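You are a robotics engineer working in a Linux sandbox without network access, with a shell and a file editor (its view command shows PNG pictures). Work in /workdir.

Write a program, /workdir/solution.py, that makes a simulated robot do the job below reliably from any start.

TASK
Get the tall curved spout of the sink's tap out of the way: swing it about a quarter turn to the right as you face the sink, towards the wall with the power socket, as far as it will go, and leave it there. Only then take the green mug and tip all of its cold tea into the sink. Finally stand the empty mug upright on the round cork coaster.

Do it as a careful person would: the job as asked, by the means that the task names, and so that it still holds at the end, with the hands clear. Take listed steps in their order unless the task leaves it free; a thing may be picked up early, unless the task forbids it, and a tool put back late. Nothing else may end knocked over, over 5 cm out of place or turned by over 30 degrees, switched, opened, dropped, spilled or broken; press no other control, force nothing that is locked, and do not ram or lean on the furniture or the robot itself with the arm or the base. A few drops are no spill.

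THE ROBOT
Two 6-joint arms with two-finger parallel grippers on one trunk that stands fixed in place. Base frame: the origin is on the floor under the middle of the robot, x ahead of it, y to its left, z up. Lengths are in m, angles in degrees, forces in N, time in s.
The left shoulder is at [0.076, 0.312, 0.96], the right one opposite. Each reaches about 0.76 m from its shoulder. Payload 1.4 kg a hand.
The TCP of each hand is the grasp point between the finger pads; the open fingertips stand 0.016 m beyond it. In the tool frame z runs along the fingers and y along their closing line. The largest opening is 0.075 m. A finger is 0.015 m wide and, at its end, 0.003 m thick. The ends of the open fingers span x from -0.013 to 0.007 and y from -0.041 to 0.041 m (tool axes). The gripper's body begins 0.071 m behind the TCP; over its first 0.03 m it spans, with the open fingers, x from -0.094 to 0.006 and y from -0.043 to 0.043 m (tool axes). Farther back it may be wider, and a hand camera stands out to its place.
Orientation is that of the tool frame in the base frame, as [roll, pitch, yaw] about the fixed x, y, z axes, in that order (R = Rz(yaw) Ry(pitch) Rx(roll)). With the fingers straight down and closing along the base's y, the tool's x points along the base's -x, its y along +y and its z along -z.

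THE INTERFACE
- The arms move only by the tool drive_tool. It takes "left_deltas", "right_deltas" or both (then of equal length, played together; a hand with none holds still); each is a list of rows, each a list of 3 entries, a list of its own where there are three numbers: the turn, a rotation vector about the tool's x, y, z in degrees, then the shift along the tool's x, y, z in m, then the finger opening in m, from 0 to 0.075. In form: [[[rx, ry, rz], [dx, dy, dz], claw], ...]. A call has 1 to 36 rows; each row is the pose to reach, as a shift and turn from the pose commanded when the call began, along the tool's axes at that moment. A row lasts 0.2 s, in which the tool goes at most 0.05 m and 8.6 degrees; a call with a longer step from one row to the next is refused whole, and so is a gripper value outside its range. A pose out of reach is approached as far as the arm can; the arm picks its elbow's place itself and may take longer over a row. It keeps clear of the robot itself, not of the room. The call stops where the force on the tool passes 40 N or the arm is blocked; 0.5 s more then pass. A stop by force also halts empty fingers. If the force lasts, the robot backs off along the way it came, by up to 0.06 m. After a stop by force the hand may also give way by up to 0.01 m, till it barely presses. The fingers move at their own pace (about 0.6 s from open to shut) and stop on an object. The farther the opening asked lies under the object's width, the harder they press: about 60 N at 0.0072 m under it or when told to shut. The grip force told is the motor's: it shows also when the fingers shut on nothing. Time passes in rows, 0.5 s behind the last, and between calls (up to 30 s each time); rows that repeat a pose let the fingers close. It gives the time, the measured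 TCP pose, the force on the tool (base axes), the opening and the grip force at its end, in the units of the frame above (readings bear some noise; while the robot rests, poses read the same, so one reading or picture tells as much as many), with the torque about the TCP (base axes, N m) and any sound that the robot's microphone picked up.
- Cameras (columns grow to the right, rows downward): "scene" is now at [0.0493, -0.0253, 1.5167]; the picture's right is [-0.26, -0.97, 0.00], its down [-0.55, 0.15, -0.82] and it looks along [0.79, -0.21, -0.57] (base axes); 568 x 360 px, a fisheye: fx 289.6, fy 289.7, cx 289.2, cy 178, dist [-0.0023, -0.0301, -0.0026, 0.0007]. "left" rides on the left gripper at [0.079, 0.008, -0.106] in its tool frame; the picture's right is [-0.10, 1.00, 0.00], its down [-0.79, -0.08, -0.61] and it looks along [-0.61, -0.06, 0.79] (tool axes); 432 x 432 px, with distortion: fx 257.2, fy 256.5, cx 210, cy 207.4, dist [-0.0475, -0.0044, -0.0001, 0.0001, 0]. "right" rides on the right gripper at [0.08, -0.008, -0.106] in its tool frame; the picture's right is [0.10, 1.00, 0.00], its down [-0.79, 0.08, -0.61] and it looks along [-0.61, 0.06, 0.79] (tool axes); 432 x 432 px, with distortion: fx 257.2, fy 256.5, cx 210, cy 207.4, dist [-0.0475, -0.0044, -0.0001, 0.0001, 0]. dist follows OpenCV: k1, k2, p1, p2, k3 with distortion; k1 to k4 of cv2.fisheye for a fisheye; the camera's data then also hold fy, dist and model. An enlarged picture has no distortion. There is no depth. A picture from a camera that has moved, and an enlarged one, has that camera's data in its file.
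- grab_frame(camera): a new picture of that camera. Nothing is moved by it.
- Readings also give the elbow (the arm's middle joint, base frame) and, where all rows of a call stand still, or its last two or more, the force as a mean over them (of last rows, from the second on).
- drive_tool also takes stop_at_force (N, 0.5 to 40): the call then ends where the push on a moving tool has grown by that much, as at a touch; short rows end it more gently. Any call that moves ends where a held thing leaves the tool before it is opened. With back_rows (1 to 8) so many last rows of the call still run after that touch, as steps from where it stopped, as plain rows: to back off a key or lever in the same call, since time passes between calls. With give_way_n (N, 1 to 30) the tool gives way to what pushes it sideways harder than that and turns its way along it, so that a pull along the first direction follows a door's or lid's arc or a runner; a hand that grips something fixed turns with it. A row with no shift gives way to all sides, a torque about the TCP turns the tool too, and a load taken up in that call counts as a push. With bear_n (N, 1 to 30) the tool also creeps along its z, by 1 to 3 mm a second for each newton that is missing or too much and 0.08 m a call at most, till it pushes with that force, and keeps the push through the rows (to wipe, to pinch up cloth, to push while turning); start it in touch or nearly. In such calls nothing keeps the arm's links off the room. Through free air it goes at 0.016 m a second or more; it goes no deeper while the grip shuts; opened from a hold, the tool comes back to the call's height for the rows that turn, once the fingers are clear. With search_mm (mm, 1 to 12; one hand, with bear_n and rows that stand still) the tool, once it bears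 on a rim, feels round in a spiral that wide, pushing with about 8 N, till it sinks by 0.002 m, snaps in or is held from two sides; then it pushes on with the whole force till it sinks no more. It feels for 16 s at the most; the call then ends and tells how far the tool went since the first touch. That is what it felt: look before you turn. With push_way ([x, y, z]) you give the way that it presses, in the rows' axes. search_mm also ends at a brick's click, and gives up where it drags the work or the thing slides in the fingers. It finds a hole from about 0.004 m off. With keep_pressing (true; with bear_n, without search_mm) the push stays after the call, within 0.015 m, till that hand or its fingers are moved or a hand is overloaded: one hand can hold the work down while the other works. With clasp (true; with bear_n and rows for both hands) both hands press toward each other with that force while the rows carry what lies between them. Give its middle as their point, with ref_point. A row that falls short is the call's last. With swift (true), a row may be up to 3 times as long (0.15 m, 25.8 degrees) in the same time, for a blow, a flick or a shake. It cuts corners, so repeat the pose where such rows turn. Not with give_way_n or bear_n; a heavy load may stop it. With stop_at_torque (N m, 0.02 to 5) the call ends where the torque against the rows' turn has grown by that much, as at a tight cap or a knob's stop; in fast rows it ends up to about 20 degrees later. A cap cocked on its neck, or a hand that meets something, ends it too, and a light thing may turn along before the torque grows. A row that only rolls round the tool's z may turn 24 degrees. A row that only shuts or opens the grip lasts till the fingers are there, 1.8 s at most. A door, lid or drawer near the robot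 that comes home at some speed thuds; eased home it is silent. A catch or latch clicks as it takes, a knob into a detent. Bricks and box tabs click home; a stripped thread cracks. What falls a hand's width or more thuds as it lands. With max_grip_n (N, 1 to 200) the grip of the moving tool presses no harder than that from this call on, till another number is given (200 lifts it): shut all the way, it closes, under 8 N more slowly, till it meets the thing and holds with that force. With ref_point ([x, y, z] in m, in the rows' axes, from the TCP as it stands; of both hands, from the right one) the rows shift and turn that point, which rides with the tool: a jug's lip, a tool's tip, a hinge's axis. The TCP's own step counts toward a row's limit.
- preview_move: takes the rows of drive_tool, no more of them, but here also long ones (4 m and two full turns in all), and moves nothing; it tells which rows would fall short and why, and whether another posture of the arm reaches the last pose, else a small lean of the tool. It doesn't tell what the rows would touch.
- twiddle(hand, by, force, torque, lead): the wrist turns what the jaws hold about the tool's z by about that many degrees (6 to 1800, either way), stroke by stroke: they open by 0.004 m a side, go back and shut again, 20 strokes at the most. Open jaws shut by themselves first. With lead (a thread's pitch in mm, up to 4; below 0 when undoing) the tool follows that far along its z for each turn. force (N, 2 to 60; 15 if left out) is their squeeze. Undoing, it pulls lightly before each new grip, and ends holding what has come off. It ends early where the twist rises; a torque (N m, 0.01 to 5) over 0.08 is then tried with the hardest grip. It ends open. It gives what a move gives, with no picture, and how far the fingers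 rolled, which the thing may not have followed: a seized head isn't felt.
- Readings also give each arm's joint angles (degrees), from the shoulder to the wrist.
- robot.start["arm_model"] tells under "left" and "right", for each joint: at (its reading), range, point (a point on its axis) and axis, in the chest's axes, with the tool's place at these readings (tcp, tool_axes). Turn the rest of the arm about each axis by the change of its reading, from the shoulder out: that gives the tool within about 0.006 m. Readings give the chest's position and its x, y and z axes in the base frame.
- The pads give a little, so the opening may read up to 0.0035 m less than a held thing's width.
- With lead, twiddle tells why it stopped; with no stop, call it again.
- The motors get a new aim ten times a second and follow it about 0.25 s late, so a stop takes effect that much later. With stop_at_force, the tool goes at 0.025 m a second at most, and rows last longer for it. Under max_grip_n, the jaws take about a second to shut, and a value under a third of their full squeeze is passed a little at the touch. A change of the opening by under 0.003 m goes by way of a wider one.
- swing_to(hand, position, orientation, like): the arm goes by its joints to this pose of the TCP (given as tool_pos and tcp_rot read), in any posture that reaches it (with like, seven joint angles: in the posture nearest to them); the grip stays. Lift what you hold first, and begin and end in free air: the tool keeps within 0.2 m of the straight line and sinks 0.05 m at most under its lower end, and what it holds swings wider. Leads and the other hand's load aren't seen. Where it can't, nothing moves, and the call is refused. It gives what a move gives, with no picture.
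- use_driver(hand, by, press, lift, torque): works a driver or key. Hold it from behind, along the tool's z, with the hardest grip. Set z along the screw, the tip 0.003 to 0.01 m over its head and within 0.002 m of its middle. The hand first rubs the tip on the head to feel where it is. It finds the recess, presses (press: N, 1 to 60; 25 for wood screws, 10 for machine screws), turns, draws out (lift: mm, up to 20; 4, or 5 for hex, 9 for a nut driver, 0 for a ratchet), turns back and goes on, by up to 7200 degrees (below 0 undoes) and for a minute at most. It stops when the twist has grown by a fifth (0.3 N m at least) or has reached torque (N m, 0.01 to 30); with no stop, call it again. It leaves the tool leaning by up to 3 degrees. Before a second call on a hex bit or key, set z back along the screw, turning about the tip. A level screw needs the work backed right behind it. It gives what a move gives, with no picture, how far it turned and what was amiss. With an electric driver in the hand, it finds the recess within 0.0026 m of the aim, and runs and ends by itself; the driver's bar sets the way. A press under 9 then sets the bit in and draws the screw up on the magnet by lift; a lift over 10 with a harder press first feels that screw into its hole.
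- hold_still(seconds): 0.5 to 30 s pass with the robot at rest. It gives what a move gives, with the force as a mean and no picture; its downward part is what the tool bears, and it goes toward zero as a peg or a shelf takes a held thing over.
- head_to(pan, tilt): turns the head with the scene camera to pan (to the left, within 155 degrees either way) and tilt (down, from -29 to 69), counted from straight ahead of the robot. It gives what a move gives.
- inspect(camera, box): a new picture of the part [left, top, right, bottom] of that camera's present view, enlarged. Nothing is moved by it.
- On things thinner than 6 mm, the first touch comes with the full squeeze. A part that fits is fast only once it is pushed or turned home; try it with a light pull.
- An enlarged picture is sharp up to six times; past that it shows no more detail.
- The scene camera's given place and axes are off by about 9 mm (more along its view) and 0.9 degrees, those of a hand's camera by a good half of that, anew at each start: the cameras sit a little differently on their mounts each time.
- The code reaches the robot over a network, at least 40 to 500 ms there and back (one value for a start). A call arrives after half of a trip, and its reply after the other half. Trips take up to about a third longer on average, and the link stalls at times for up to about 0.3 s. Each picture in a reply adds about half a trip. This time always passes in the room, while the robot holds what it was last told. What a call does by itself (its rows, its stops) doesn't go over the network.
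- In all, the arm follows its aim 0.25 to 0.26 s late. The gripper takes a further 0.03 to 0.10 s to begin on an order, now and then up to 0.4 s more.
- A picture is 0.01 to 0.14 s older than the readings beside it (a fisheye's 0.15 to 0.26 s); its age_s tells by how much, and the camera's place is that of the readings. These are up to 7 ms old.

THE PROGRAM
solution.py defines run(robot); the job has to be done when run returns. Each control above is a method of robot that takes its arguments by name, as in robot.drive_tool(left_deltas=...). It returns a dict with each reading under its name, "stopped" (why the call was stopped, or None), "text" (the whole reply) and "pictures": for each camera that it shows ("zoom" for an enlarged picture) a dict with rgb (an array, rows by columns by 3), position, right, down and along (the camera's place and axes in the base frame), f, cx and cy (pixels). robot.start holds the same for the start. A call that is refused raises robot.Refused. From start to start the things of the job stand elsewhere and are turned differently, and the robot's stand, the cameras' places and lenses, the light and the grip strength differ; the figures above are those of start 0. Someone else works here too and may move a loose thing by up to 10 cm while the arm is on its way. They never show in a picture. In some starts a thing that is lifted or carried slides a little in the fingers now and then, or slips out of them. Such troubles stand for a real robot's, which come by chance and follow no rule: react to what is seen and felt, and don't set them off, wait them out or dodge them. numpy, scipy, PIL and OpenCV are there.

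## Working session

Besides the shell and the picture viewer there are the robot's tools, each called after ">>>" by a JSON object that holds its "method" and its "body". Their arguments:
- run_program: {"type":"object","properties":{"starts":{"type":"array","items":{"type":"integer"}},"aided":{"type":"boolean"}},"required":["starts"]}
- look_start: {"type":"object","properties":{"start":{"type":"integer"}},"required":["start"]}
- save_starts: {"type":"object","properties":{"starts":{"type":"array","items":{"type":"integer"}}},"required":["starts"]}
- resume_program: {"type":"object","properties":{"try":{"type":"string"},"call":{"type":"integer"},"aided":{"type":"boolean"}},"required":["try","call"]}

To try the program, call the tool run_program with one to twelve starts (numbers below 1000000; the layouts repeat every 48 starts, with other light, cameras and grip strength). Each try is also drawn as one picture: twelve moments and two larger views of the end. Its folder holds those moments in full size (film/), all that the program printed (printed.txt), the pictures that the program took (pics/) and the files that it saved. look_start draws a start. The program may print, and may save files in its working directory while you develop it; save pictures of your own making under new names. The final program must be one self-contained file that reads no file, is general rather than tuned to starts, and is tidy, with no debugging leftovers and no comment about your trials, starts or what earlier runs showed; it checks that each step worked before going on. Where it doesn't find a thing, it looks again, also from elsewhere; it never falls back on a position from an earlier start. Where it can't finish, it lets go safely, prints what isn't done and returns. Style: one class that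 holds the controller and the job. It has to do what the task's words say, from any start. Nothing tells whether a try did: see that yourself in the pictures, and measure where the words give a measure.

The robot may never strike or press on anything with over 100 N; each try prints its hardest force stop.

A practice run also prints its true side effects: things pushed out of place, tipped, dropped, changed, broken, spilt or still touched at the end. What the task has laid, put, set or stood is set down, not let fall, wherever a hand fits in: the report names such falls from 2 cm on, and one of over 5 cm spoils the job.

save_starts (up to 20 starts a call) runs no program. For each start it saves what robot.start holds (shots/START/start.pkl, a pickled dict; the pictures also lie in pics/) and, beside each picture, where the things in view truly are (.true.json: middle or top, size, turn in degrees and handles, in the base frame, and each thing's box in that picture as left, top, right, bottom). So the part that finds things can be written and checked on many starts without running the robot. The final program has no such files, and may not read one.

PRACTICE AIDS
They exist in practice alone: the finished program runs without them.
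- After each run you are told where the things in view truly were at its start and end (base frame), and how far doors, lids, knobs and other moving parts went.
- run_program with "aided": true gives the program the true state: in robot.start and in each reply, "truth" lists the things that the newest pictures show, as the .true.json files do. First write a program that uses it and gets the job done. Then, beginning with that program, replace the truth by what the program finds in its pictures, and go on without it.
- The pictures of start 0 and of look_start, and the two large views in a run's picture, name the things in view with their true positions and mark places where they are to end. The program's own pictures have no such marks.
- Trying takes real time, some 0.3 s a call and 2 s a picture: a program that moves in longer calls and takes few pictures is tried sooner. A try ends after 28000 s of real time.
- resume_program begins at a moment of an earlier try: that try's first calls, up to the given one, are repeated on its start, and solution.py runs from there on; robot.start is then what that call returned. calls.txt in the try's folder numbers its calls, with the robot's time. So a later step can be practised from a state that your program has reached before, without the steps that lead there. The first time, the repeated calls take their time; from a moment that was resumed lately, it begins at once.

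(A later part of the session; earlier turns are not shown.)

```bash
cd /workdir && wc job.py && cat job.py
```

```text
  930  5194 45504 job.py
"""Swing the tap's spout aside, empty the green mug into the sink, stand it on the cork coaster.

Lengths are in metres, angles in degrees, places in the robot's base frame.
"""
import cv2
import numpy as np
from scipy.optimize import least_squares
from scipy.spatial import cKDTree
from scipy.spatial.transform import Rotation

UP = np.array([0.0, 0.0, 1.0])
FLAT = np.array([1.0, 1.0, 0.0])
ZERO = np.zeros(3)

# Sizes and shapes of the things. Where they stand is found in the pictures.
WORKTOP = 0.91
WORKTOP_HALF_DEPTH = 0.32
# Edges round the sink's middle: the axis across each, its offset, the side that is brighter.
SINK_EDGES = ((1, 0.232, 1), (1, -0.232, -1), (1, 0.269, 1), (1, -0.269, -1),
              (0, 0.179, 1), (0, -0.189, -1), (0, -WORKTOP_HALF_DEPTH, 1))
POURING_SPOT = np.array([-0.06, 0.105, 0.0])  # from the sink's middle
TAP_FOOT = np.array([0.234, 0.0, 0.0])
SPOUT_REACH = 0.19
SPOUT_RADIUS = 0.011
SPOUT_MOUTH = 0.208  # above the worktop
SPOUT_BEND = 0.25
SPOUT_SWING = 90.0
PUSH_HEIGHTS = (0.04, 0.05, 0.025, 0.04, 0.03)  # above the mouth, try by try
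MUG_HEIGHT = 0.095
MUG_RADIUS = 0.039
MUG_PROFILE = ((0.0, MUG_RADIUS), (0.094, 0.036))  # depth under the rim, radius
MUG_HANDLE = ((0.015, 0.046), (0.014, 0.056), (0.020, 0.066), (0.030, 0.071), (0.041, 0.072),
              (0.052, 0.068), (0.062, 0.060), (0.070, 0.050))
MUG_WEIGHT = 3.2  # newtons
COASTER_RADIUS = 0.05
COASTER_TOP = WORKTOP + 0.006

# The robot.
PARKED = np.array([-50.0, -20.0, 90.0, 60.0, 90.0, 0.0])
STIFFNESS = np.array([1.3, 1.3, 1.3, 0.2, 0.2, 0.17])  # N m per degree, joint by joint
ELBOW_BENT = 34.0  # with a straighter elbow the joints' friction reads as a large force
ELBOW_STRETCHED = 28.0
HEAD_VIEWS = ((0, 40), (30, 45), (-30, 45))
# The outline that the hand's camera sees of a shut finger, in the tool frame.
FINGER_OUTLINE = np.array([[0.007, 0.0175, -0.035], [0.007, 0.0077, -0.012], [0.007, 0.0027, 0.016],
                           [0.007, 0.0, 0.016], [-0.005, -0.0003, 0.014], [-0.025, -0.0003, -0.02]])
PINCH_RIM = np.array([-0.007, -0.033, 0.0])  # the mug's axis from the TCP: ahead, left
PINCH_OPENING = 0.04
CARRY_HEIGHT = 0.04


class Setback(Exception):
    """A step did not work out."""


def level(heading):
    """The level unit vector with this heading."""
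    angle = np.radians(heading)
    return np.stack([np.cos(angle), np.sin(angle), np.zeros_like(angle)], axis=-1)


def heading_of(vector):
    return np.degrees(np.arctan2(vector[..., 1], vector[..., 0]))


def unit(vector):
    return vector / np.linalg.norm(vector, axis=-1, keepdims=True)


def wrap(angle):
    return (angle + 180.0) % 360.0 - 180.0


def angle_between(a, b):
    return np.degrees(np.arccos(np.clip(a @ b, -1.0, 1.0)))


def waypoints(start, goal):
    return np.linspace(start, goal, int(np.linalg.norm(goal - start) / 0.025) + 2)[1:]


def turn(vector):
    """The matrix of a rotation vector."""
    return cv2.Rodrigues(np.radians(np.asarray(vector, float)))[0]


def turn_vector(matrix):
    return Rotation.from_matrix(matrix).as_rotvec(degrees=True)


def pointing(heading, pitch):
    """Tool axes with the fingers along a heading, pitched down, and the camera under them."""
    return turn(heading * UP) @ turn([0.0, 90.0 + pitch, 0.0])


def camera_axes(picture):
    return np.array([picture["right"], picture["down"], picture["along"]])


def remounted(picture, twist, shift):
    """The picture with its camera turned about, and shifted along, its own axes."""
    axes = turn(twist).T @ camera_axes(picture)
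    return dict(picture, right=axes[0], down=axes[1], along=axes[2],
                position=picture["position"] + shift @ axes)


def project(picture, points):
    """The pixels at which a picture shows these points."""
    local = (np.asarray(points) - picture["position"]) @ camera_axes(picture).T
    flat = local[..., :2] / np.maximum(local[..., 2:], 1e-3)
    radius = np.linalg.norm(flat, axis=-1, keepdims=True) + 1e-9
    if picture.get("model") == "fisheye":
        theta = np.arctan(radius)
        flat = flat * theta / radius * np.polyval([*picture["dist"][::-1], 1.0], theta ** 2)
    elif "dist" in picture:
        flat = flat * np.polyval([*picture["dist"][1::-1], 1.0], np.minimum(radius, 1.5) ** 2)
    focal = [picture["f"], picture.get("fy", picture["f"])]
    return flat * focal + [picture["cx"], picture["cy"]]


def sample(image, pixels):
    """The values of an image at a two-dimensional array of pixels; zero outside it."""
    return cv2.remap(image.astype(np.float32), pixels.astype(np.float32), None, cv2.INTER_LINEAR)


def outside_hull(corners, pixels):
    """How far each pixel lies outside the convex hull of the corners (negative inside)."""
    hull = corners[cv2.convexHull(corners.astype(np.float32), returnPoints=False)[:, 0]]
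    sides = np.roll(hull, -1, axis=0) - hull
    normals = unit(sides[:, ::-1] * [1.0, -1.0] + 1e-12)
    return (pixels @ normals.T - (normals * hull).sum(axis=1)).max(axis=-1)


def outline(mask):
    """The pixels on the borders of a mask's larger patches, and their outward normals."""
    borders = cv2.findContours(mask.astype(np.uint8), cv2.RETR_LIST, cv2.CHAIN_APPROX_NONE)[0]
    pixels = np.vstack([[[0, 0]]] + [border[:, 0] for border in borders if len(border) > 60])
    slopes = np.dstack(np.gradient(cv2.GaussianBlur(mask.astype(np.float32), (0, 0), 3.0))[::-1])
    normals = -unit(slopes[pixels[:, 1], pixels[:, 0]] + 1e-9)
    inner = ((pixels > 1) & (pixels < np.array(mask.shape[::-1]) - 2)).all(axis=1)
    return (pixels - 0.5 * normals)[inner], normals[inner]


def colours(picture, blur):
    return cv2.GaussianBlur(picture["rgb"].astype(np.float32), (0, 0), blur).transpose(2, 0, 1)


def brightness(picture, blur):
    return np.log(colours(picture, blur).mean(axis=0) + 8.0)


def tints(picture):
    """How much more red than blue, and than green, each pixel has than the picture at large."""
    red, green, blue = np.log(colours(picture, 1.2) + 3.0)
    return [red - other - np.median(red - other) for other in (blue, green)]


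def green_mask(picture):
    warmth, redness = tints(picture)
    return (redness < -0.17) & (redness - warmth < -0.14)


def cork_mask(picture):
    warmth, redness = tints(picture)
    return (warmth > 0.28) & (redness > 0.2 * warmth) & (redness < 0.65 * warmth)


def tea_mask(picture):
    warmth, redness = tints(picture)
    return (warmth > 0.6) & (redness > 0.3)


def peaks(score, places, least):
    """Up to three places, well apart and the best first, whose score is high enough."""
    score, found = score.copy(), []
    while len(found) < 3 and score.max() > least:
        found.append(places.reshape(-1, 3)[score.argmax()])
        score[np.linalg.norm(places - found[-1], axis=-1) < 0.07] = least
    return found


def mug_rings(mug):
    """Circles round the mug's body, from the rim down to the foot.

    A mug's pose has three rows: the middle of its rim, its axis and the way to its handle.
    """
    rim, axis = mug[:2]
    across = unit(np.cross(axis, np.eye(3)[np.abs(axis).argmin()]))
    circle = level(np.arange(0.0, 360.0, 7.5))[:, :2] @ [across, np.cross(axis, across)]
    return np.array([rim - depth * axis + radius * circle for depth, radius in MUG_PROFILE])


def mug_handle(mug):
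    return np.array([mug[0] - depth * mug[1] + radius * mug[2] for depth, radius in MUG_HANDLE])


def mug_foot(mug):
    return mug[0] - MUG_HEIGHT * mug[1]


def underside(mug):
    """The point under the middle of the mug's foot that is level with its lowest edge."""
    return mug_foot(mug) - MUG_PROFILE[-1][1] * np.linalg.norm(mug[1, :2]) * UP


def wall_outline(picture, mug):
    """Pixels round the part of the mug's wall that faces the camera, and their outward normals."""
    rim, axis = mug[:2]
    across = unit(np.cross(axis, picture["position"] - rim))
    front = np.cross(across, axis)
    half = np.degrees(np.arccos(min(MUG_RADIUS / ((picture["position"] - rim) @ front), 0.9)))
    arc = level(np.linspace(-half, half, 27))[:, :2] @ [front, across]
    top, bottom = (rim - depth * axis + radius * arc for depth, radius in MUG_PROFILE)
    edges = project(picture, [top, np.linspace(top[-1], bottom[-1], 27),
                              bottom[::-1], np.linspace(bottom[0], top[0], 27)])
    normals = unit(np.gradient(edges, axis=1) + 1e-9)[..., ::-1] * [1.0, -1.0]
    return edges[:, 1:-1].reshape(-1, 2), normals[:, 1:-1].reshape(-1, 2)


def fit_mug(picture, mug, slack):
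    """Fit the mug's wall to the green outline in a picture, starting from a guessed pose.

    slack: how far the guess may be off sideways, in height and in tilt. Returns the pose and
    the share of the wall's outline that was matched.
    """
    border, facing = outline(green_mask(picture))
    width = 2.0 * MUG_RADIUS * picture["f"] / np.linalg.norm(mug[0] - picture["position"])
    scale = np.repeat(slack, (2, 1, 3))

    def posed(change):
        return np.vstack([mug[0] + (change * scale)[:3], mug[1:] @ turn((change * scale)[3:]).T])

    def pairs(change, gate):
        """The outline's points that have a border nearby which faces their way, and that border."""
        pixels, normals = wall_outline(picture, posed(change))
        gaps, nearest = cKDTree(np.c_[border, 1.5 * gate * facing]).query(
            np.c_[pixels, 1.5 * gate * normals])
        return gaps < gate, border[nearest[gaps < gate]]

    def cost(change, gate, used, partners):
        pixels, normals = wall_outline(picture, posed(change))
        off = ((pixels[used] - partners) * normals[used]).sum(axis=1) * 5.0 / gate
        return np.r_[np.sign(off) * np.sqrt(np.log1p(off ** 2)), 2.0 * change]

    best = np.zeros(6)
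    for limit in np.array([0.5, 0.35, 0.2, 0.12, 0.07, 0.04, 0.04]) * width:
        best = least_squares(cost, best, args=(limit, *pairs(best, limit)), max_nfev=12).x
    return posed(best), pairs(best, 0.025 * width)[0].mean()


def handle_way(picture, mug):
    """The way to the standing mug's handle: green beside the wall, a paler green before it."""
    ways = level(np.arange(0.0, 360.0, 3.0))
    on, past = (project(picture, [mug_handle([*mug[:2], stretch * way]) for way in ways])
                for stretch in (1.0, 1.3))
    body, green = project(picture, mug_rings(mug)).reshape(-1, 2), green_mask(picture)
    before = (outside_hull(body, on) < 0) & (ways @ (picture["position"] - mug[0]) > 0.0)[:, None]
    red = np.log(sample(colours(picture, 2.0)[0], on) + 8.0)
    votes = (2.0 * sample(green, on) - 1.0) * (outside_hull(body, on) > 4)
    if before.any():
        pale = np.tanh((red - np.median(red[before]) - 0.2) / 0.15)
        votes += before * np.minimum(pale, 2.0 * sample(green, on) - 1.0)
    # Green that goes on past the handle belongs to something else.
    votes[:, 3:] -= 2.5 * (sample(green, past) * (outside_hull(body, past) > 40))[:, 3:]
    return ways[sum(np.roll(votes.sum(axis=1), by) for by in range(-2, 3)).argmax()]


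class TeaJob:
    """The controller of both arms and the head, and the job that they do."""

    def __init__(self, robot):
        self.robot = robot
        self.state = robot.start
        self.arms = {hand: self.read_arm_model(hand) for hand in ("left", "right")}
        self.aim = {hand: self.joints(hand) for hand in self.arms}
        self.sent = {hand: self.tool_pose(hand) for hand in self.arms}
        self.opening = {hand: min(self.state[hand + "_width"], 0.075) for hand in self.arms}
        self.load = {hand: 0.0 for hand in self.arms}
        self.view = None
        self.scene = None
        self.mount = (ZERO, ZERO)  # how the head's camera truly sits: its twist and its shift
        self.hand_mount = (ZERO, ZERO)
        self.room = np.eye(3)  # the worktop's axes
        self.sink = None
        self.coaster = None
        self.held = None  # the mug's pose in the tool frame
        self.droop = 0.0  # how much lower the held mug is than the readings say
        self.taken_from = None
        self.emptied = False

    # ---------------------------------------------------------------- kinematics

    def read_arm_model(self, hand):
        model = self.state["arm_model"][hand]
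        chest, axes = np.array(self.state["chest position"]), np.array(self.state["chest axes"])
        used = np.linalg.norm(model["axis"], axis=1) > 0.5
        low, high = (np.array(model["range"])[used] + [3.0, -3.0]).T
        low[3] += 6.0  # room for the wrist to be aimed above a load
        return {"used": used, "low": low, "high": high, "at": np.array(model["at"])[used],
                "points": chest + np.array(model["point"])[used] @ axes,
                "axes": unit(np.array(model["axis"])[used] @ axes),
                "tcp": chest + np.array(model["tcp"]) @ axes,
                "tool": Rotation.from_matrix((np.array(model["tool_axes"]) @ axes).T).as_matrix()}

    def joints(self, hand):
        return np.array(self.state[hand + "_joint angles"])[self.arms[hand]["used"]]

    def tool_pose(self, hand):
        axes = Rotation.from_euler("xyz", self.state[hand + "_tcp_rot"], degrees=True)
        return np.array(self.state[hand + "_tool_pos"]), axes.as_matrix()

    def chain(self, hand, joints):
        """The TCP, the tool's axes, and each joint's place and axis at these joint angles."""
        arm = self.arms[hand]
        rotation, shift, points, axes = np.eye(3), np.zeros(3), [], []
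        for point, axis, angle in zip(arm["points"], arm["axes"], joints - arm["at"]):
            points.append(rotation @ point + shift)
            axes.append(rotation @ axis)
            rotation = rotation @ turn(axis * angle)
            shift = points[-1] - rotation @ point
        return (rotation @ arm["tcp"] + shift, rotation @ arm["tool"],
                np.array(points), np.array(axes))

    def solve(self, hand, seed, misses, elbow=ELBOW_BENT):
        """The joint angles near the seed at which misses(tcp, tool, points, joints) is least."""
        low, high = self.arms[hand]["low"].copy(), self.arms[hand]["high"]
        low[2] = elbow

        def cost(joints):
            return np.r_[misses(*self.chain(hand, joints)[:3], joints), 0.003 * (joints - seed)]

        start = np.clip(seed, low + 0.01, high - 0.01)
        return least_squares(cost, start, bounds=(low, high), ftol=1e-5, max_nfev=60).x

    def reach(self, hand, seed, place, axes, firmness=1.0):
        """Joint angles for a pose; a low firmness gives up the tool's axes before its place."""
        return self.solve(hand, seed, lambda tcp, tool, points, joints: np.r_[
            500.0 * (tcp - place), firmness * turn_vector(tool @ axes.T)])

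    def sag(self, hand, joints):
        """How far each joint, and the TCP, gives under one newton hung from the fingers."""
        tcp, _, points, axes = self.chain(hand, joints)
        levers = (axes * np.cross(UP, tcp - points)).sum(axis=1)
        return levers / STIFFNESS, np.radians(levers / STIFFNESS) @ levers
< truncated lines 347-623 >
...), 0.0),
                         0.3 * (heading_of(tool[:, 2]) - way), 3.0 * (tool[2, 2] - 0.25),
                         0.15 * (joints[4] - 90.0), joints[5],
                         0.13 * min(joints[2] - ELBOW_BENT - 4.0, 0.0)]

        seed = np.array([0.0, 30.0, 75.0, -25.0, 90.0, 0.0])
        joints = self.solve(hand, seed, misses, ELBOW_STRETCHED)
        tcp, tool = self.chain(hand, joints)[:2]
        return joints, (tcp + 0.016 * tool[:, 2] - end) @ ahead

    def push_spout(self, hand, height, start, end, overrun):
        """Push the spout round from one heading to another, then on by at most the overrun.

        Returns whether the fingers were brought to a halt there.
        """
        def beside(heading, gap, farther=0.0):
            overlap = np.interp(heading, [180.0, 220.0], [0.025, 0.04]) + farther
            return self.beside_spout(hand, height, heading, gap, overlap)[0]

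        try:
            self.follow(hand, [beside(start, 0.04, by) for by in (-0.16, -0.1, -0.05, 0.0)],
                        opening=0.0)
            self.follow(hand, [beside(heading, 0.0) for heading in np.linspace(start, end, 16)],
                        speed=0.05)
            for extra in np.arange(0.025, overrun, 0.025):
                self.follow(hand, [beside(end, -extra, 0.2 * extra)], speed=0.03)
                tcp, tool = self.tool_pose(hand)
                if self.state["stopped"] or (tcp - self.sent[hand][0]) @ tool[:, 1] > 0.07:
                    return True
            return False
        finally:
            tcp, tool = self.tool_pose(hand)
            back = -level(heading_of(tool[:, 2]))
            self.slide(hand, tcp + 0.008 * tool[:, 1] + 0.015 * back, tool, speed=0.05)
            self.slide(hand, tcp + 0.02 * tool[:, 1] + 0.16 * back, tool)
            self.park(hand)

    def swing_spout(self):
        """Swing the spout to the right until its stop is felt and seen, or it goes no farther."""
        heading = self.find_spout()
        stop = heading + SPOUT_SWING
        for height in PUSH_HEIGHTS:
            left, right = (self.beside_spout(hand, height, heading, 0.0, 0.03)[1]
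                           for hand in ("left", "right"))
            if right < min(left, 0.02) and stop - heading > 60.0:
                self.attempt(self.push_spout, "left", height, heading, heading + 30.0, 0.0)
                heading = self.find_spout()
            end = max(heading, stop)
            halted = self.attempt(self.push_spout, "right", height, heading, end, 0.13)
            heading = self.find_spout()
            if heading > stop - (4.0 if halted else 1.0):
                return
        if heading < stop - 10.0:
            raise Setback("the spout does not go as far as its stop")

    # ---------------------------------------------------------------- the mug

    def pick_up(self, mug):
        """Pinch the mug's wall on its left side, clear of the handle, and lift it."""
        shoulder = self.arms["left"]["points"][0]
        # Steep, deep fingers hold best; flatter ones reach a coaster that lies far off.
        span = np.linalg.norm((self.coaster - shoulder)[:2])
        pitch, depth = (np.interp(span, [0.58, 0.7], ends) for ends in ([45, 35], [0.022, 0.015]))
        straight = heading_of(mug[0] - shoulder) + 10.0
        heading = next(straight + by for by in sorted(range(-60, 61, 2), key=abs)
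                       if abs(wrap(straight + by + 93.0 - heading_of(mug[2]))) > 50.0)
        axes, to_rim = pointing(heading, pitch), turn(heading * UP) @ PINCH_RIM + depth * UP
        above = mug[0] - to_rim + (depth + 0.05) * UP - 0.035 * level(heading)
        seed = np.array([0.0, -15.0, 120.0, 20.0, 90.0, 0.0])
        self.follow("left", [self.reach("left", seed, above + by * UP, axes) for by in (0.04, 0.0)],
                    opening=PINCH_OPENING)
        close = self.look_closer(mug[0] - 0.04 * UP, 0.11)
        again, matched = fit_mug(close, mug, (0.02, 0.001, 0.5))
        if matched < 0.25 or np.linalg.norm(again[0] - mug[0]) > 0.008:
            raise Setback("the mug has been moved")
        self.taken_from = mug_foot(mug)

        self.find_hand_mount()
        seen = self.mug_from_hand(mug, (0.025, 0.02, 5.0))
        seen = self.close_in(seen, to_rim - (depth + 0.028) * UP, axes, (0.008, 0.012))
        # Where the mug seems to lean, it is the wrist that hangs askew of its readings.
        askew = turn(np.clip(np.degrees(np.cross(mug[1], seen[1])), -7.0, 7.0))
        seen = self.close_in(seen, askew @ to_rim, askew @ axes, (0.007, 0.004))
        self.set_fingers("left", 0.0)
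        self.note_hold(seen)
        self.check_hold()
        self.droop = underside(self.held_mug())[2] - self.taken_from[2]
        tcp, tool = self.sent["left"]
        self.slide("left", tcp + (CARRY_HEIGHT + 0.008) * UP, tool, speed=0.05, load=MUG_WEIGHT)
        self.check_hold()

    def close_in(self, mug, to_rim, axes, tolerance):
        """Steer the open hand by its camera until the rim lies at to_rim from the TCP."""
        def off():
            miss = mug[0] - to_rim - self.tool_pose("left")[0]
            return max(np.linalg.norm(miss[:2]) / tolerance[0], abs(miss[2]) / tolerance[1])

        lag = ZERO
        for _ in range(3):
            self.slide("left", mug[0] - to_rim + lag, axes, speed=0.05)
            mug = self.mug_from_hand(mug, (0.02, 0.015, 5.0))
            lag = np.clip(self.sent["left"][0] - self.tool_pose("left")[0], -0.007, 0.007)
            if off() < 1.0:
                break
        if off() > 2.0:
            raise Setback("the fingers do not get round the mug's wall")
        return mug

    def note_hold(self, mug):
        tcp, tool = self.tool_pose("left")
        self.held = (mug - np.outer([1, 0, 0], tcp)) @ tool

    def held_mug(self, joints=None):
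        """The held mug's pose by the arm's readings, or at the given joint angles."""
        tcp, tool = self.tool_pose("left") if joints is None else self.chain("left", joints)[:2]
        return self.held @ tool.T + np.outer([1, 0, 0], tcp)

    def grips(self):
        return self.opening["left"] == 0.0 and self.state["left_width"] > 0.002

    def check_hold(self):
        """See how the mug sits in the fingers by now."""
        if not self.grips():
            raise Setback("the mug is not in the fingers")
        self.note_hold(self.mug_from_hand(self.held_mug(), (0.012, 0.015, 12.0)))

    def away_from_fingers(self):
        axis = self.held[1]
        return unit(np.array([0.0, -1.0, 0.0]) + axis[1] * axis)

    def hold_at(self, seed, point, place, tilt=0.0):
        """Joint angles that bring a point of the held mug to a place, with the mug tipped away
        from the fingers. At the end of the arm's reach, the mug leans to get there."""
        down = (np.sin(np.radians(tilt)) * self.away_from_fingers()
                - np.cos(np.radians(tilt)) * self.held[1])
        return self.solve("left", seed, lambda tcp, tool, points, joints: np.r_[
            500.0 * (tcp + tool @ point - self.droop * UP - place), 25.0 * (tool @ down + UP),
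            0.06 * (joints[4] - 84.0), 500.0 * np.minimum(points[3:, 2] - WORKTOP - 0.11, 0.0)])

    def lip_place(self, tilt):
        """Where the mug's lip is held at a tilt: well inside the sink once tea can run."""
        spot = self.sink + self.room @ POURING_SPOT
        homeward = level(heading_of(self.arms["left"]["points"][0] - spot))
        return (spot + np.interp(tilt, [0, 70, 90, 130], [0.14, 0.09, 0.09, 0.13]) * UP
                + np.interp(tilt, [0, 40], [0.03, 0.0]) * homeward)

    def tip(self, tilts, **how):
        """Take the mug through these tilts over the sink."""
        lip, path = self.held[0] + MUG_RADIUS * self.away_from_fingers(), [self.aim["left"]]
        for tilt in tilts:
            path.append(self.hold_at(path[-1], lip, self.lip_place(tilt), tilt))
        self.follow("left", path[1:], load=MUG_WEIGHT, **how)

    def sight_mug(self):
        """The held mug's pose as the head's camera sees it, and the picture."""
        guess = self.held_mug() - np.outer([self.droop, 0.0, 0.0], UP)
        close = self.look_closer(guess[0] - 0.06 * guess[1], 0.13)
        mug, matched = fit_mug(close, guess, (0.02, 0.003, 6.0))
        return mug if matched > 0.3 else guess, close

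    def tea_in_sight(self):
        """The share of the held mug's mouth in which the head's camera sees tea."""
        mug, close = self.sight_mug()
        mouth = mug[0] + np.linspace(0.1, 1.0, 10)[:, None, None] * (mug_rings(mug)[0] - mug[0])
        return sample(tea_mask(close), project(close, mouth)).mean()

    def pour(self):
        """Tip the mug well past level over the sink, let it drain, and look into it."""
        self.carry(np.r_[self.lip_place(0)[:2], WORKTOP] + MUG_RADIUS * self.room[:, 1])
        self.check_hold()
        if self.held[0] @ self.held[1] < 0.004:
            raise Setback("the mug has slid too far out of the fingers")
        self.tip(range(10, 51, 10), spin=25.0)
        self.tip(range(60, 131, 10), spin=16.0)
        self.state = self.robot.hold_still(seconds=3.0)
        self.check_hold()
        tilt = angle_between(self.held_mug()[1], UP)
        self.tip(range(120, 59, -10))
        self.emptied = self.tea_in_sight() < 0.02 and tilt > 100.0
        self.tip(range(50, -1, -10))
        self.check_hold()
        if not self.emptied:
            raise Setback("the mug is not empty yet")

    def carry(self, place, height=CARRY_HEIGHT, speed=0.07):
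        """Take the upright mug along a straight line until it is this high over a place."""
        path, goal = [self.aim["left"]], place + height * UP
        start = underside(self.held_mug(path[0])) - self.droop * UP
        for point in waypoints(start, goal):
            mug = self.held_mug(path[-1])
            foot = point + mug_foot(mug) - underside(mug)
            path.append(self.hold_at(path[-1], mug_foot(self.held), foot))
        self.follow("left", path[1:], speed=speed, load=MUG_WEIGHT)

    def lower(self, place):
        """Bring the mug down on a place and hand its weight over."""
        self.carry(place, 0.025, speed=0.04)
        self.carry(place, -0.004, speed=0.03)
        self.follow("left", [self.aim["left"]], load=0.0)
        self.droop = underside(self.held_mug())[2] - place[2]

    def sight_coaster(self):
        """Look at the held mug and the coaster together; returns the mug and how far it is off."""
        mug, close = self.sight_mug()
        seen = self.match_coaster(close, self.coaster)
        self.coaster = self.find_coaster(mug) if seen is None else seen
        return mug, (mug_foot(mug) - self.coaster) * FLAT

    def stand_on_coaster(self):
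        place = self.coaster
        self.carry(place)
        self.check_hold()
        mug, miss = self.sight_coaster()
        joints = self.hold_at(self.aim["left"], mug_foot(self.held), place - miss)
        if angle_between(self.held_mug(joints)[1], UP) > 24.0:
            raise Setback("held as it is, the mug cannot be stood on the coaster")
        for tolerance in (0.009, 0.013, np.inf):
            place = place - miss
            self.lower(place)
            mug, miss = self.sight_coaster()
            if np.linalg.norm(miss) < tolerance:
                break
            self.carry(place, 0.03, speed=0.04)
        # With loose fingers, go along with the rim while a leaning mug settles flat.
        self.set_fingers("left", 0.019)
        tcp, tool = self.sent["left"]
        self.slide("left", tcp - MUG_HEIGHT * mug[1] * FLAT, tool, firmness=0.1, speed=0.02)
        self.release()

    def release(self):
        """Open the fingers, draw them straight up out of the mug, and park the arm."""
        self.held = None
        self.load["left"] = 0.0
        self.set_fingers("left", max(self.opening["left"], 0.028))
        tcp, tool = self.sent["left"]
        clear = np.r_[tcp[:2], max(tcp[2], COASTER_TOP + MUG_HEIGHT + self.droop + 0.05)]
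        self.slide("left", clear, tool, firmness=0.1, speed=0.04)
        back = max(clear[0] - 0.5, 0.0) * level(heading_of(tool[:, 2]))
        self.slide("left", clear + 0.06 * UP - back, tool, firmness=0.1)
        self.park("left")

    def let_go(self):
        """Free the left hand safely: a mug that it still holds goes back to where it stood."""
        if self.held is not None and self.grips():
            tilt = int(angle_between(self.held_mug()[1], UP))
            if tilt > 30:
                self.tip([*range(tilt - 10, 0, -10), 0])
            self.carry(np.r_[mug_foot(self.held_mug())[:2], WORKTOP])
            self.carry(self.taken_from)
            self.lower(self.taken_from)
        if self.aim["left"] is not PARKED:
            self.release()

    def mug_to_be_fetched(self):
        """The mug's pose, or None once it stands empty and upright on the coaster."""
        mug = self.find_mug()
        self.coaster = self.find_coaster(mug)
        miss = np.linalg.norm((mug_foot(mug) - self.coaster)[:2])
        return None if self.emptied and miss < 0.02 and angle_between(mug[1], UP) < 8.0 else mug

    def empty_and_stand_mug(self):
        """Do what is left to do with the mug, and see that it stands on the coaster."""
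        mug = self.mug_to_be_fetched()
        if mug is None:
            return
        self.pick_up(mug)
        if not self.emptied:
            self.pour()
        self.stand_on_coaster()
        if self.mug_to_be_fetched() is not None:
            raise Setback("the mug does not stand squarely on the coaster")

    # ---------------------------------------------------------------- the job

    def get_ready(self):
        for hand in self.arms:
            self.park(hand)
        self.sink = self.find_sink()

    def attempt(self, step, *args):
        """Try a step and return its result. What was amiss with it, if anything, is noted."""
        try:
            result, self.amiss = step(*args), None
        except (Setback, self.robot.Refused) as setback:
            result, self.amiss = None, setback
        return result

    def persist(self, step, tries, recover=None):
        """Try a step until it works. Returns None then, else what was amiss the last time."""
        for _ in range(tries):
            self.attempt(step)
            amiss = self.amiss
            if amiss is None:
                break
            if recover:
                self.persist(recover, 3)
        return amiss

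    def run(self):
        amiss = self.persist(self.get_ready, 3) or self.persist(self.swing_spout, 1)
        if amiss:
            print(f"Not done: swinging the spout, emptying and standing the mug ({amiss}).")
            return
        amiss = self.persist(self.empty_and_stand_mug, 8, recover=self.let_go)
        if amiss:
            print(f"Not done: {'' if self.emptied else 'emptying and '}standing the mug ({amiss}).")


def run(robot):
    TeaJob(robot).run()
```

```bash
cd /workdir && cat dev.py sol_dev.py tr.sh summ.py ed.py logs.py && ls runs
```

```text
import copy,sys,pickle,traceback,time,numpy as np
import job
np.set_printoptions(precision=3,suppress=True,linewidth=200)
SKIP=('run','w','drive','follow','main','persist','empty_and_stand_mug','g','slide','attempt')
def true_mug(known):
    m=known.get('mug')
    return None if m is None else np.array(m['centre'])-0.019*job.level(float(m['yaw']))
class Proxy:
    def __init__(s,rb):
        s.rb=rb;s.start=rb.start;s.Refused=rb.Refused;s.log=[('start',{},s.strip(rb.start))];s.last=rb.start;s.out=open('trace.txt','w');s.known={}
        s.upd(rb.start)
    def upd(s,r):
        for t in r.get('truth',[]):
            if t['name']=='coaster' and 'top' not in t: continue
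            if t['name']!='mug' or t['centre'][1]>-0.45: s.known[t['name']]=t
    def strip(s,r):
        r=dict(r);r['pictures']={k:{a:b for a,b in p.items() if a!='rgb'} for k,p in r.get('pictures',{}).items()};return r
    def say(s,*a): print(*a,file=s.out,flush=True)
    def __getattr__(s,n):
        f=getattr(s.rb,n)
        def g(**kw):
            who='<'.join(x.name for x in traceback.extract_stack()[-2::-1] if x.filename.endswith(('job.py','dev.py')) and x.name not in SKIP)
            s.log[-1][2]['J']=copy.deepcopy({k:v for k,v in s.J.__dict__.items() if k not in('robot','state','scene','arms','amiss') and not callable(v)})
            try: r=f(**kw)
            except s.Refused as e: s.say('REFUSED',n,who,e);raise
            s.last=r;s.upd(r);q=s.strip(r);q['who']=who;q['known']=dict(s.known);q['mount']=s.J.mount;q['hand_mount']=s.J.hand_mount;s.log.append((n,kw,q))
            if n in('drive_tool',):
                h=kw.get('hand') or ('left' if 'left_deltas' in kw else 'right')
                ex=[l for l in r['text'].split('\n') if not l.startswith(('left_','right_','chest','head','time_s','truth')) and 'joints allow' not in l and 'stops so far' not in l and not (r['stopped'] and r['stopped'] in l)]
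                m=s.known.get('mug',{})
                s.say(len(s.log)-1,who,h[0],np.array(r[h+'_tool_pos']),'w',round(r[h+'_width']*1000,1),'q',np.delete(np.round(r[h+'_joint angles']),2).astype(int),*((s.known.get('tap spout',{}).get('now'),) if 'spout' in who else (true_mug(s.known),m.get('tilt'))) if s.known else '',r['stopped'] or '',ex or '')
            return r
        return g
def mugs(m): return f"{m[0].round(3)} lean{np.degrees(m[1][:2]).round()} h{job.heading_of(m[2]):.0f}"
def trace(J,px,names):
    for n in names:
        O=J if hasattr(J,n) else job
        def mk(n,f):
            def w(*a,**k):
                r=f(*a,**k);i=len(px.log)-1
                if n=='note_hold':
                    h=J.held;ah=job.unit(np.cross([0,1,0],h[1]))
                    px.say('   held ahead %.0f left %.0f depth %.1f pitch %.0f side %.0f'%(h[0]@ah*1000,h[0][1]*1000,h[0]@h[1]*1000,np.degrees(np.arctan2(-h[1][2],-h[1][0])),np.degrees(h[1][1])))
                elif n=='drive': px.say('      err',((J.tool_pose(a[0])[0]-J.chain(a[0],J.aim[a[0]])[0])*1000).round().astype(int))
                elif n=='fit_mug':
                    px.log[-1][2].setdefault('fits',[]).append((np.array(a[1]),a[2],np.array(r[0]),r[1]));px.say('  ',i,'fit',mugs(r[0]),'m%.2f'%r[1])
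                elif n=='sight_coaster': px.say('  ',i,n,r[1].round(3),'droop',round(J.droop,3))
                elif n=='find_hand_mount': px.say('  ',i,n,J.hand_mount[1])
                elif n=='find_mug': px.say('  ',i,n,mugs(r),'foot',job.mug_foot(r),'true',true_mug(px.known),px.known.get('mug',{}).get('yaw'))
                else: px.say('  ',i,n,np.round(r,3) if isinstance(r,(float,np.floating,np.ndarray)) else r)
                return r
            return w
        setattr(O,n,mk(n,getattr(O,n)))
def main(robot,cls=job.TeaJob):
    px=Proxy(robot);J=px.J=cls(px)
    job.Setback.__init__=lambda s,m:(Exception.__init__(s,m),px.say('SETBACK',m))[0]
    trace(J,px,['drive','fit_mug','find_mug','match_coaster','note_hold','find_spout','find_sink','tea_in_sight','sight_coaster','push_spout','find_hand_mount'])
    try: J.run()
    finally: pickle.dump(px.log,open('log.pkl','wb'))
def resume(robot,run,call,then):
    import logs
    L=pickle.load(open(logs.folder(run)+'/log.pkl','rb'));st=robot.start
    px=Proxy(robot);px.start=L[0][2];J=px.J=job.TeaJob(px);J.__dict__.update(L[call][2]['J'])
    J.state=st if 'left_tool_pos' in st else [r for _,_,r in L[:call+1] if 'left_tool_pos' in r][-1]
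    px.known=dict(L[call][2]['known'])
    job.Setback.__init__=lambda s,m:(Exception.__init__(s,m),px.say('SETBACK',m))[0]
    trace(J,px,['drive','fit_mug','find_mug','match_coaster','note_hold','find_spout','find_sink','tea_in_sight','sight_coaster','push_spout','find_hand_mount'])
    try: then(J,px)
    finally: pickle.dump(px.log,open('log.pkl','wb'))
import sys; sys.path.insert(0,'/workdir')
import dev
def run(robot): dev.main(robot)
#!/bin/bash
sed -z 's/\n      err/ err/g' /workdir/runs/$(printf %03d $((10#$1)))_start${2:-*}/trace.txt | sed -E 's/ +/ /g; s/\[ /[/g; s/ \]/]/g'
import sys,glob,re
from logs import *
import job,dev
for d in sorted(glob.glob(f'runs/{int(sys.argv[1]):03d}_*'),key=lambda d:int(d.split('start')[1])):
    s=d.split('start')[1];T=open(d+'/trace.txt').read();L=pickle.load(open(d+'/log.pkl','rb'));K=L[-1][2]['known']
    off=((dev.true_mug(K)-K['coaster']['top'])*1000).round()[:2] if 'mug' in K else ''
    print(s,'calls',len(L),'off',off,'spout',K['tap spout'].get('now'),re.findall(r'(?:find_spout|\d push_spout) ([\d.]+|True|False)\n',T),'tea',re.findall(r'tea_in_sight (\S+)',T),'sight',[' '.join(str(round(float(x)*1000)) for x in m.split()[:2]) for m in re.findall(r'sight_coaster \[(.*)\]',T)])
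    print('    held',' '.join(f'{float(a):.0f}/{b}' for a,b in re.findall(r'depth (\S+) pitch (\S+)',T)))
    for m in re.findall(r'((?:SETBACK|REFUSED).*)',T): print('    ',m[:150])
def sub(a,b,f='/workdir/job.py'):
    s=open(f).read(); assert s.count(a)==1,(s.count(a),a); open(f,'w').write(s.replace(a,b))
def between(a,b,new,f='/workdir/job.py'):
    s=open(f).read(); assert s.count(a)==1,(s.count(a),a); i=s.index(a); j=s.index(b,i+1); open(f,'w').write(s[:i]+new+s[j:])
import glob,pickle,cv2,numpy as np,os
from mont import mont
np.set_printoptions(precision=3,suppress=True,linewidth=200)
def folder(run):
    run=str(run);a=run.split(':')
    return glob.glob(f'/workdir/runs/{int(a[0]):03d}_start'+(a[1] if len(a)>1 else '*'))[0]
def load(run):
    d=folder(run);L=pickle.load(open(d+'/log.pkl','rb'))
    files=[f for f in sorted(glob.glob(d+'/pics/*.png')) if '/000_' not in f]
    P=[p for n,kw,r in L[1:] for p in r['pictures'].values()]
    assert len(P)==len(files),(d,len(P),len(files))
    for p,f in zip(P,files): p['file']=f
    return L
def pic(L,i):
    p=dict(list(L[i][2]['pictures'].values())[0]);p['rgb']=cv2.imread(p['file'])[...,::-1].copy();return p
def bgr(p,label=None):
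    im=p['rgb'][...,::-1].astype(np.float32);im=np.clip(im*max(1,170/np.percentile(im,97)),0,255).astype(np.uint8).copy()
    if label is not None: cv2.putText(im,str(label),(5,28),0,0.9,(0,255,255),2)
    return im
def show(items,cols=4,size=400):
    mont([cv2.resize(i,(size*i.shape[1]//i.shape[0],size),interpolation=cv2.INTER_AREA) for i in items],'/workdir/v/a.png',cols)
def start_of(run): return int(folder(run).split('start')[1])
if __name__=='__main__':
    import sys
    L=load(sys.argv[1]);show([bgr(pic(L,int(i)),i) for i in sys.argv[2:]])
003_start0
004_start0
005_start8
006_start8
007_start8
008_start20
009_start20
010_start20
011_start8
012_start13
012_start21
012_start25
013_start1
013_start12
013_start13
013_start14
013_start20
013_start22
013_start25
013_start26
013_start31
013_start5
013_start6
013_start9
014_start0
014_start20
014_start6
014_start8
015_start14
015_start20
015_start22
015_start31
015_start6
015_start9
016_start12
016_start14
016_start16
016_start20
016_start22
016_start9
017_start9
018_start9
019_start12
019_start20
019_start22
019_start57
019_start9
020_start57
021_start1
021_start105
021_start2
021_start3
021_start4
021_start54
021_start57
021_start70
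021_start79
021_start9
```

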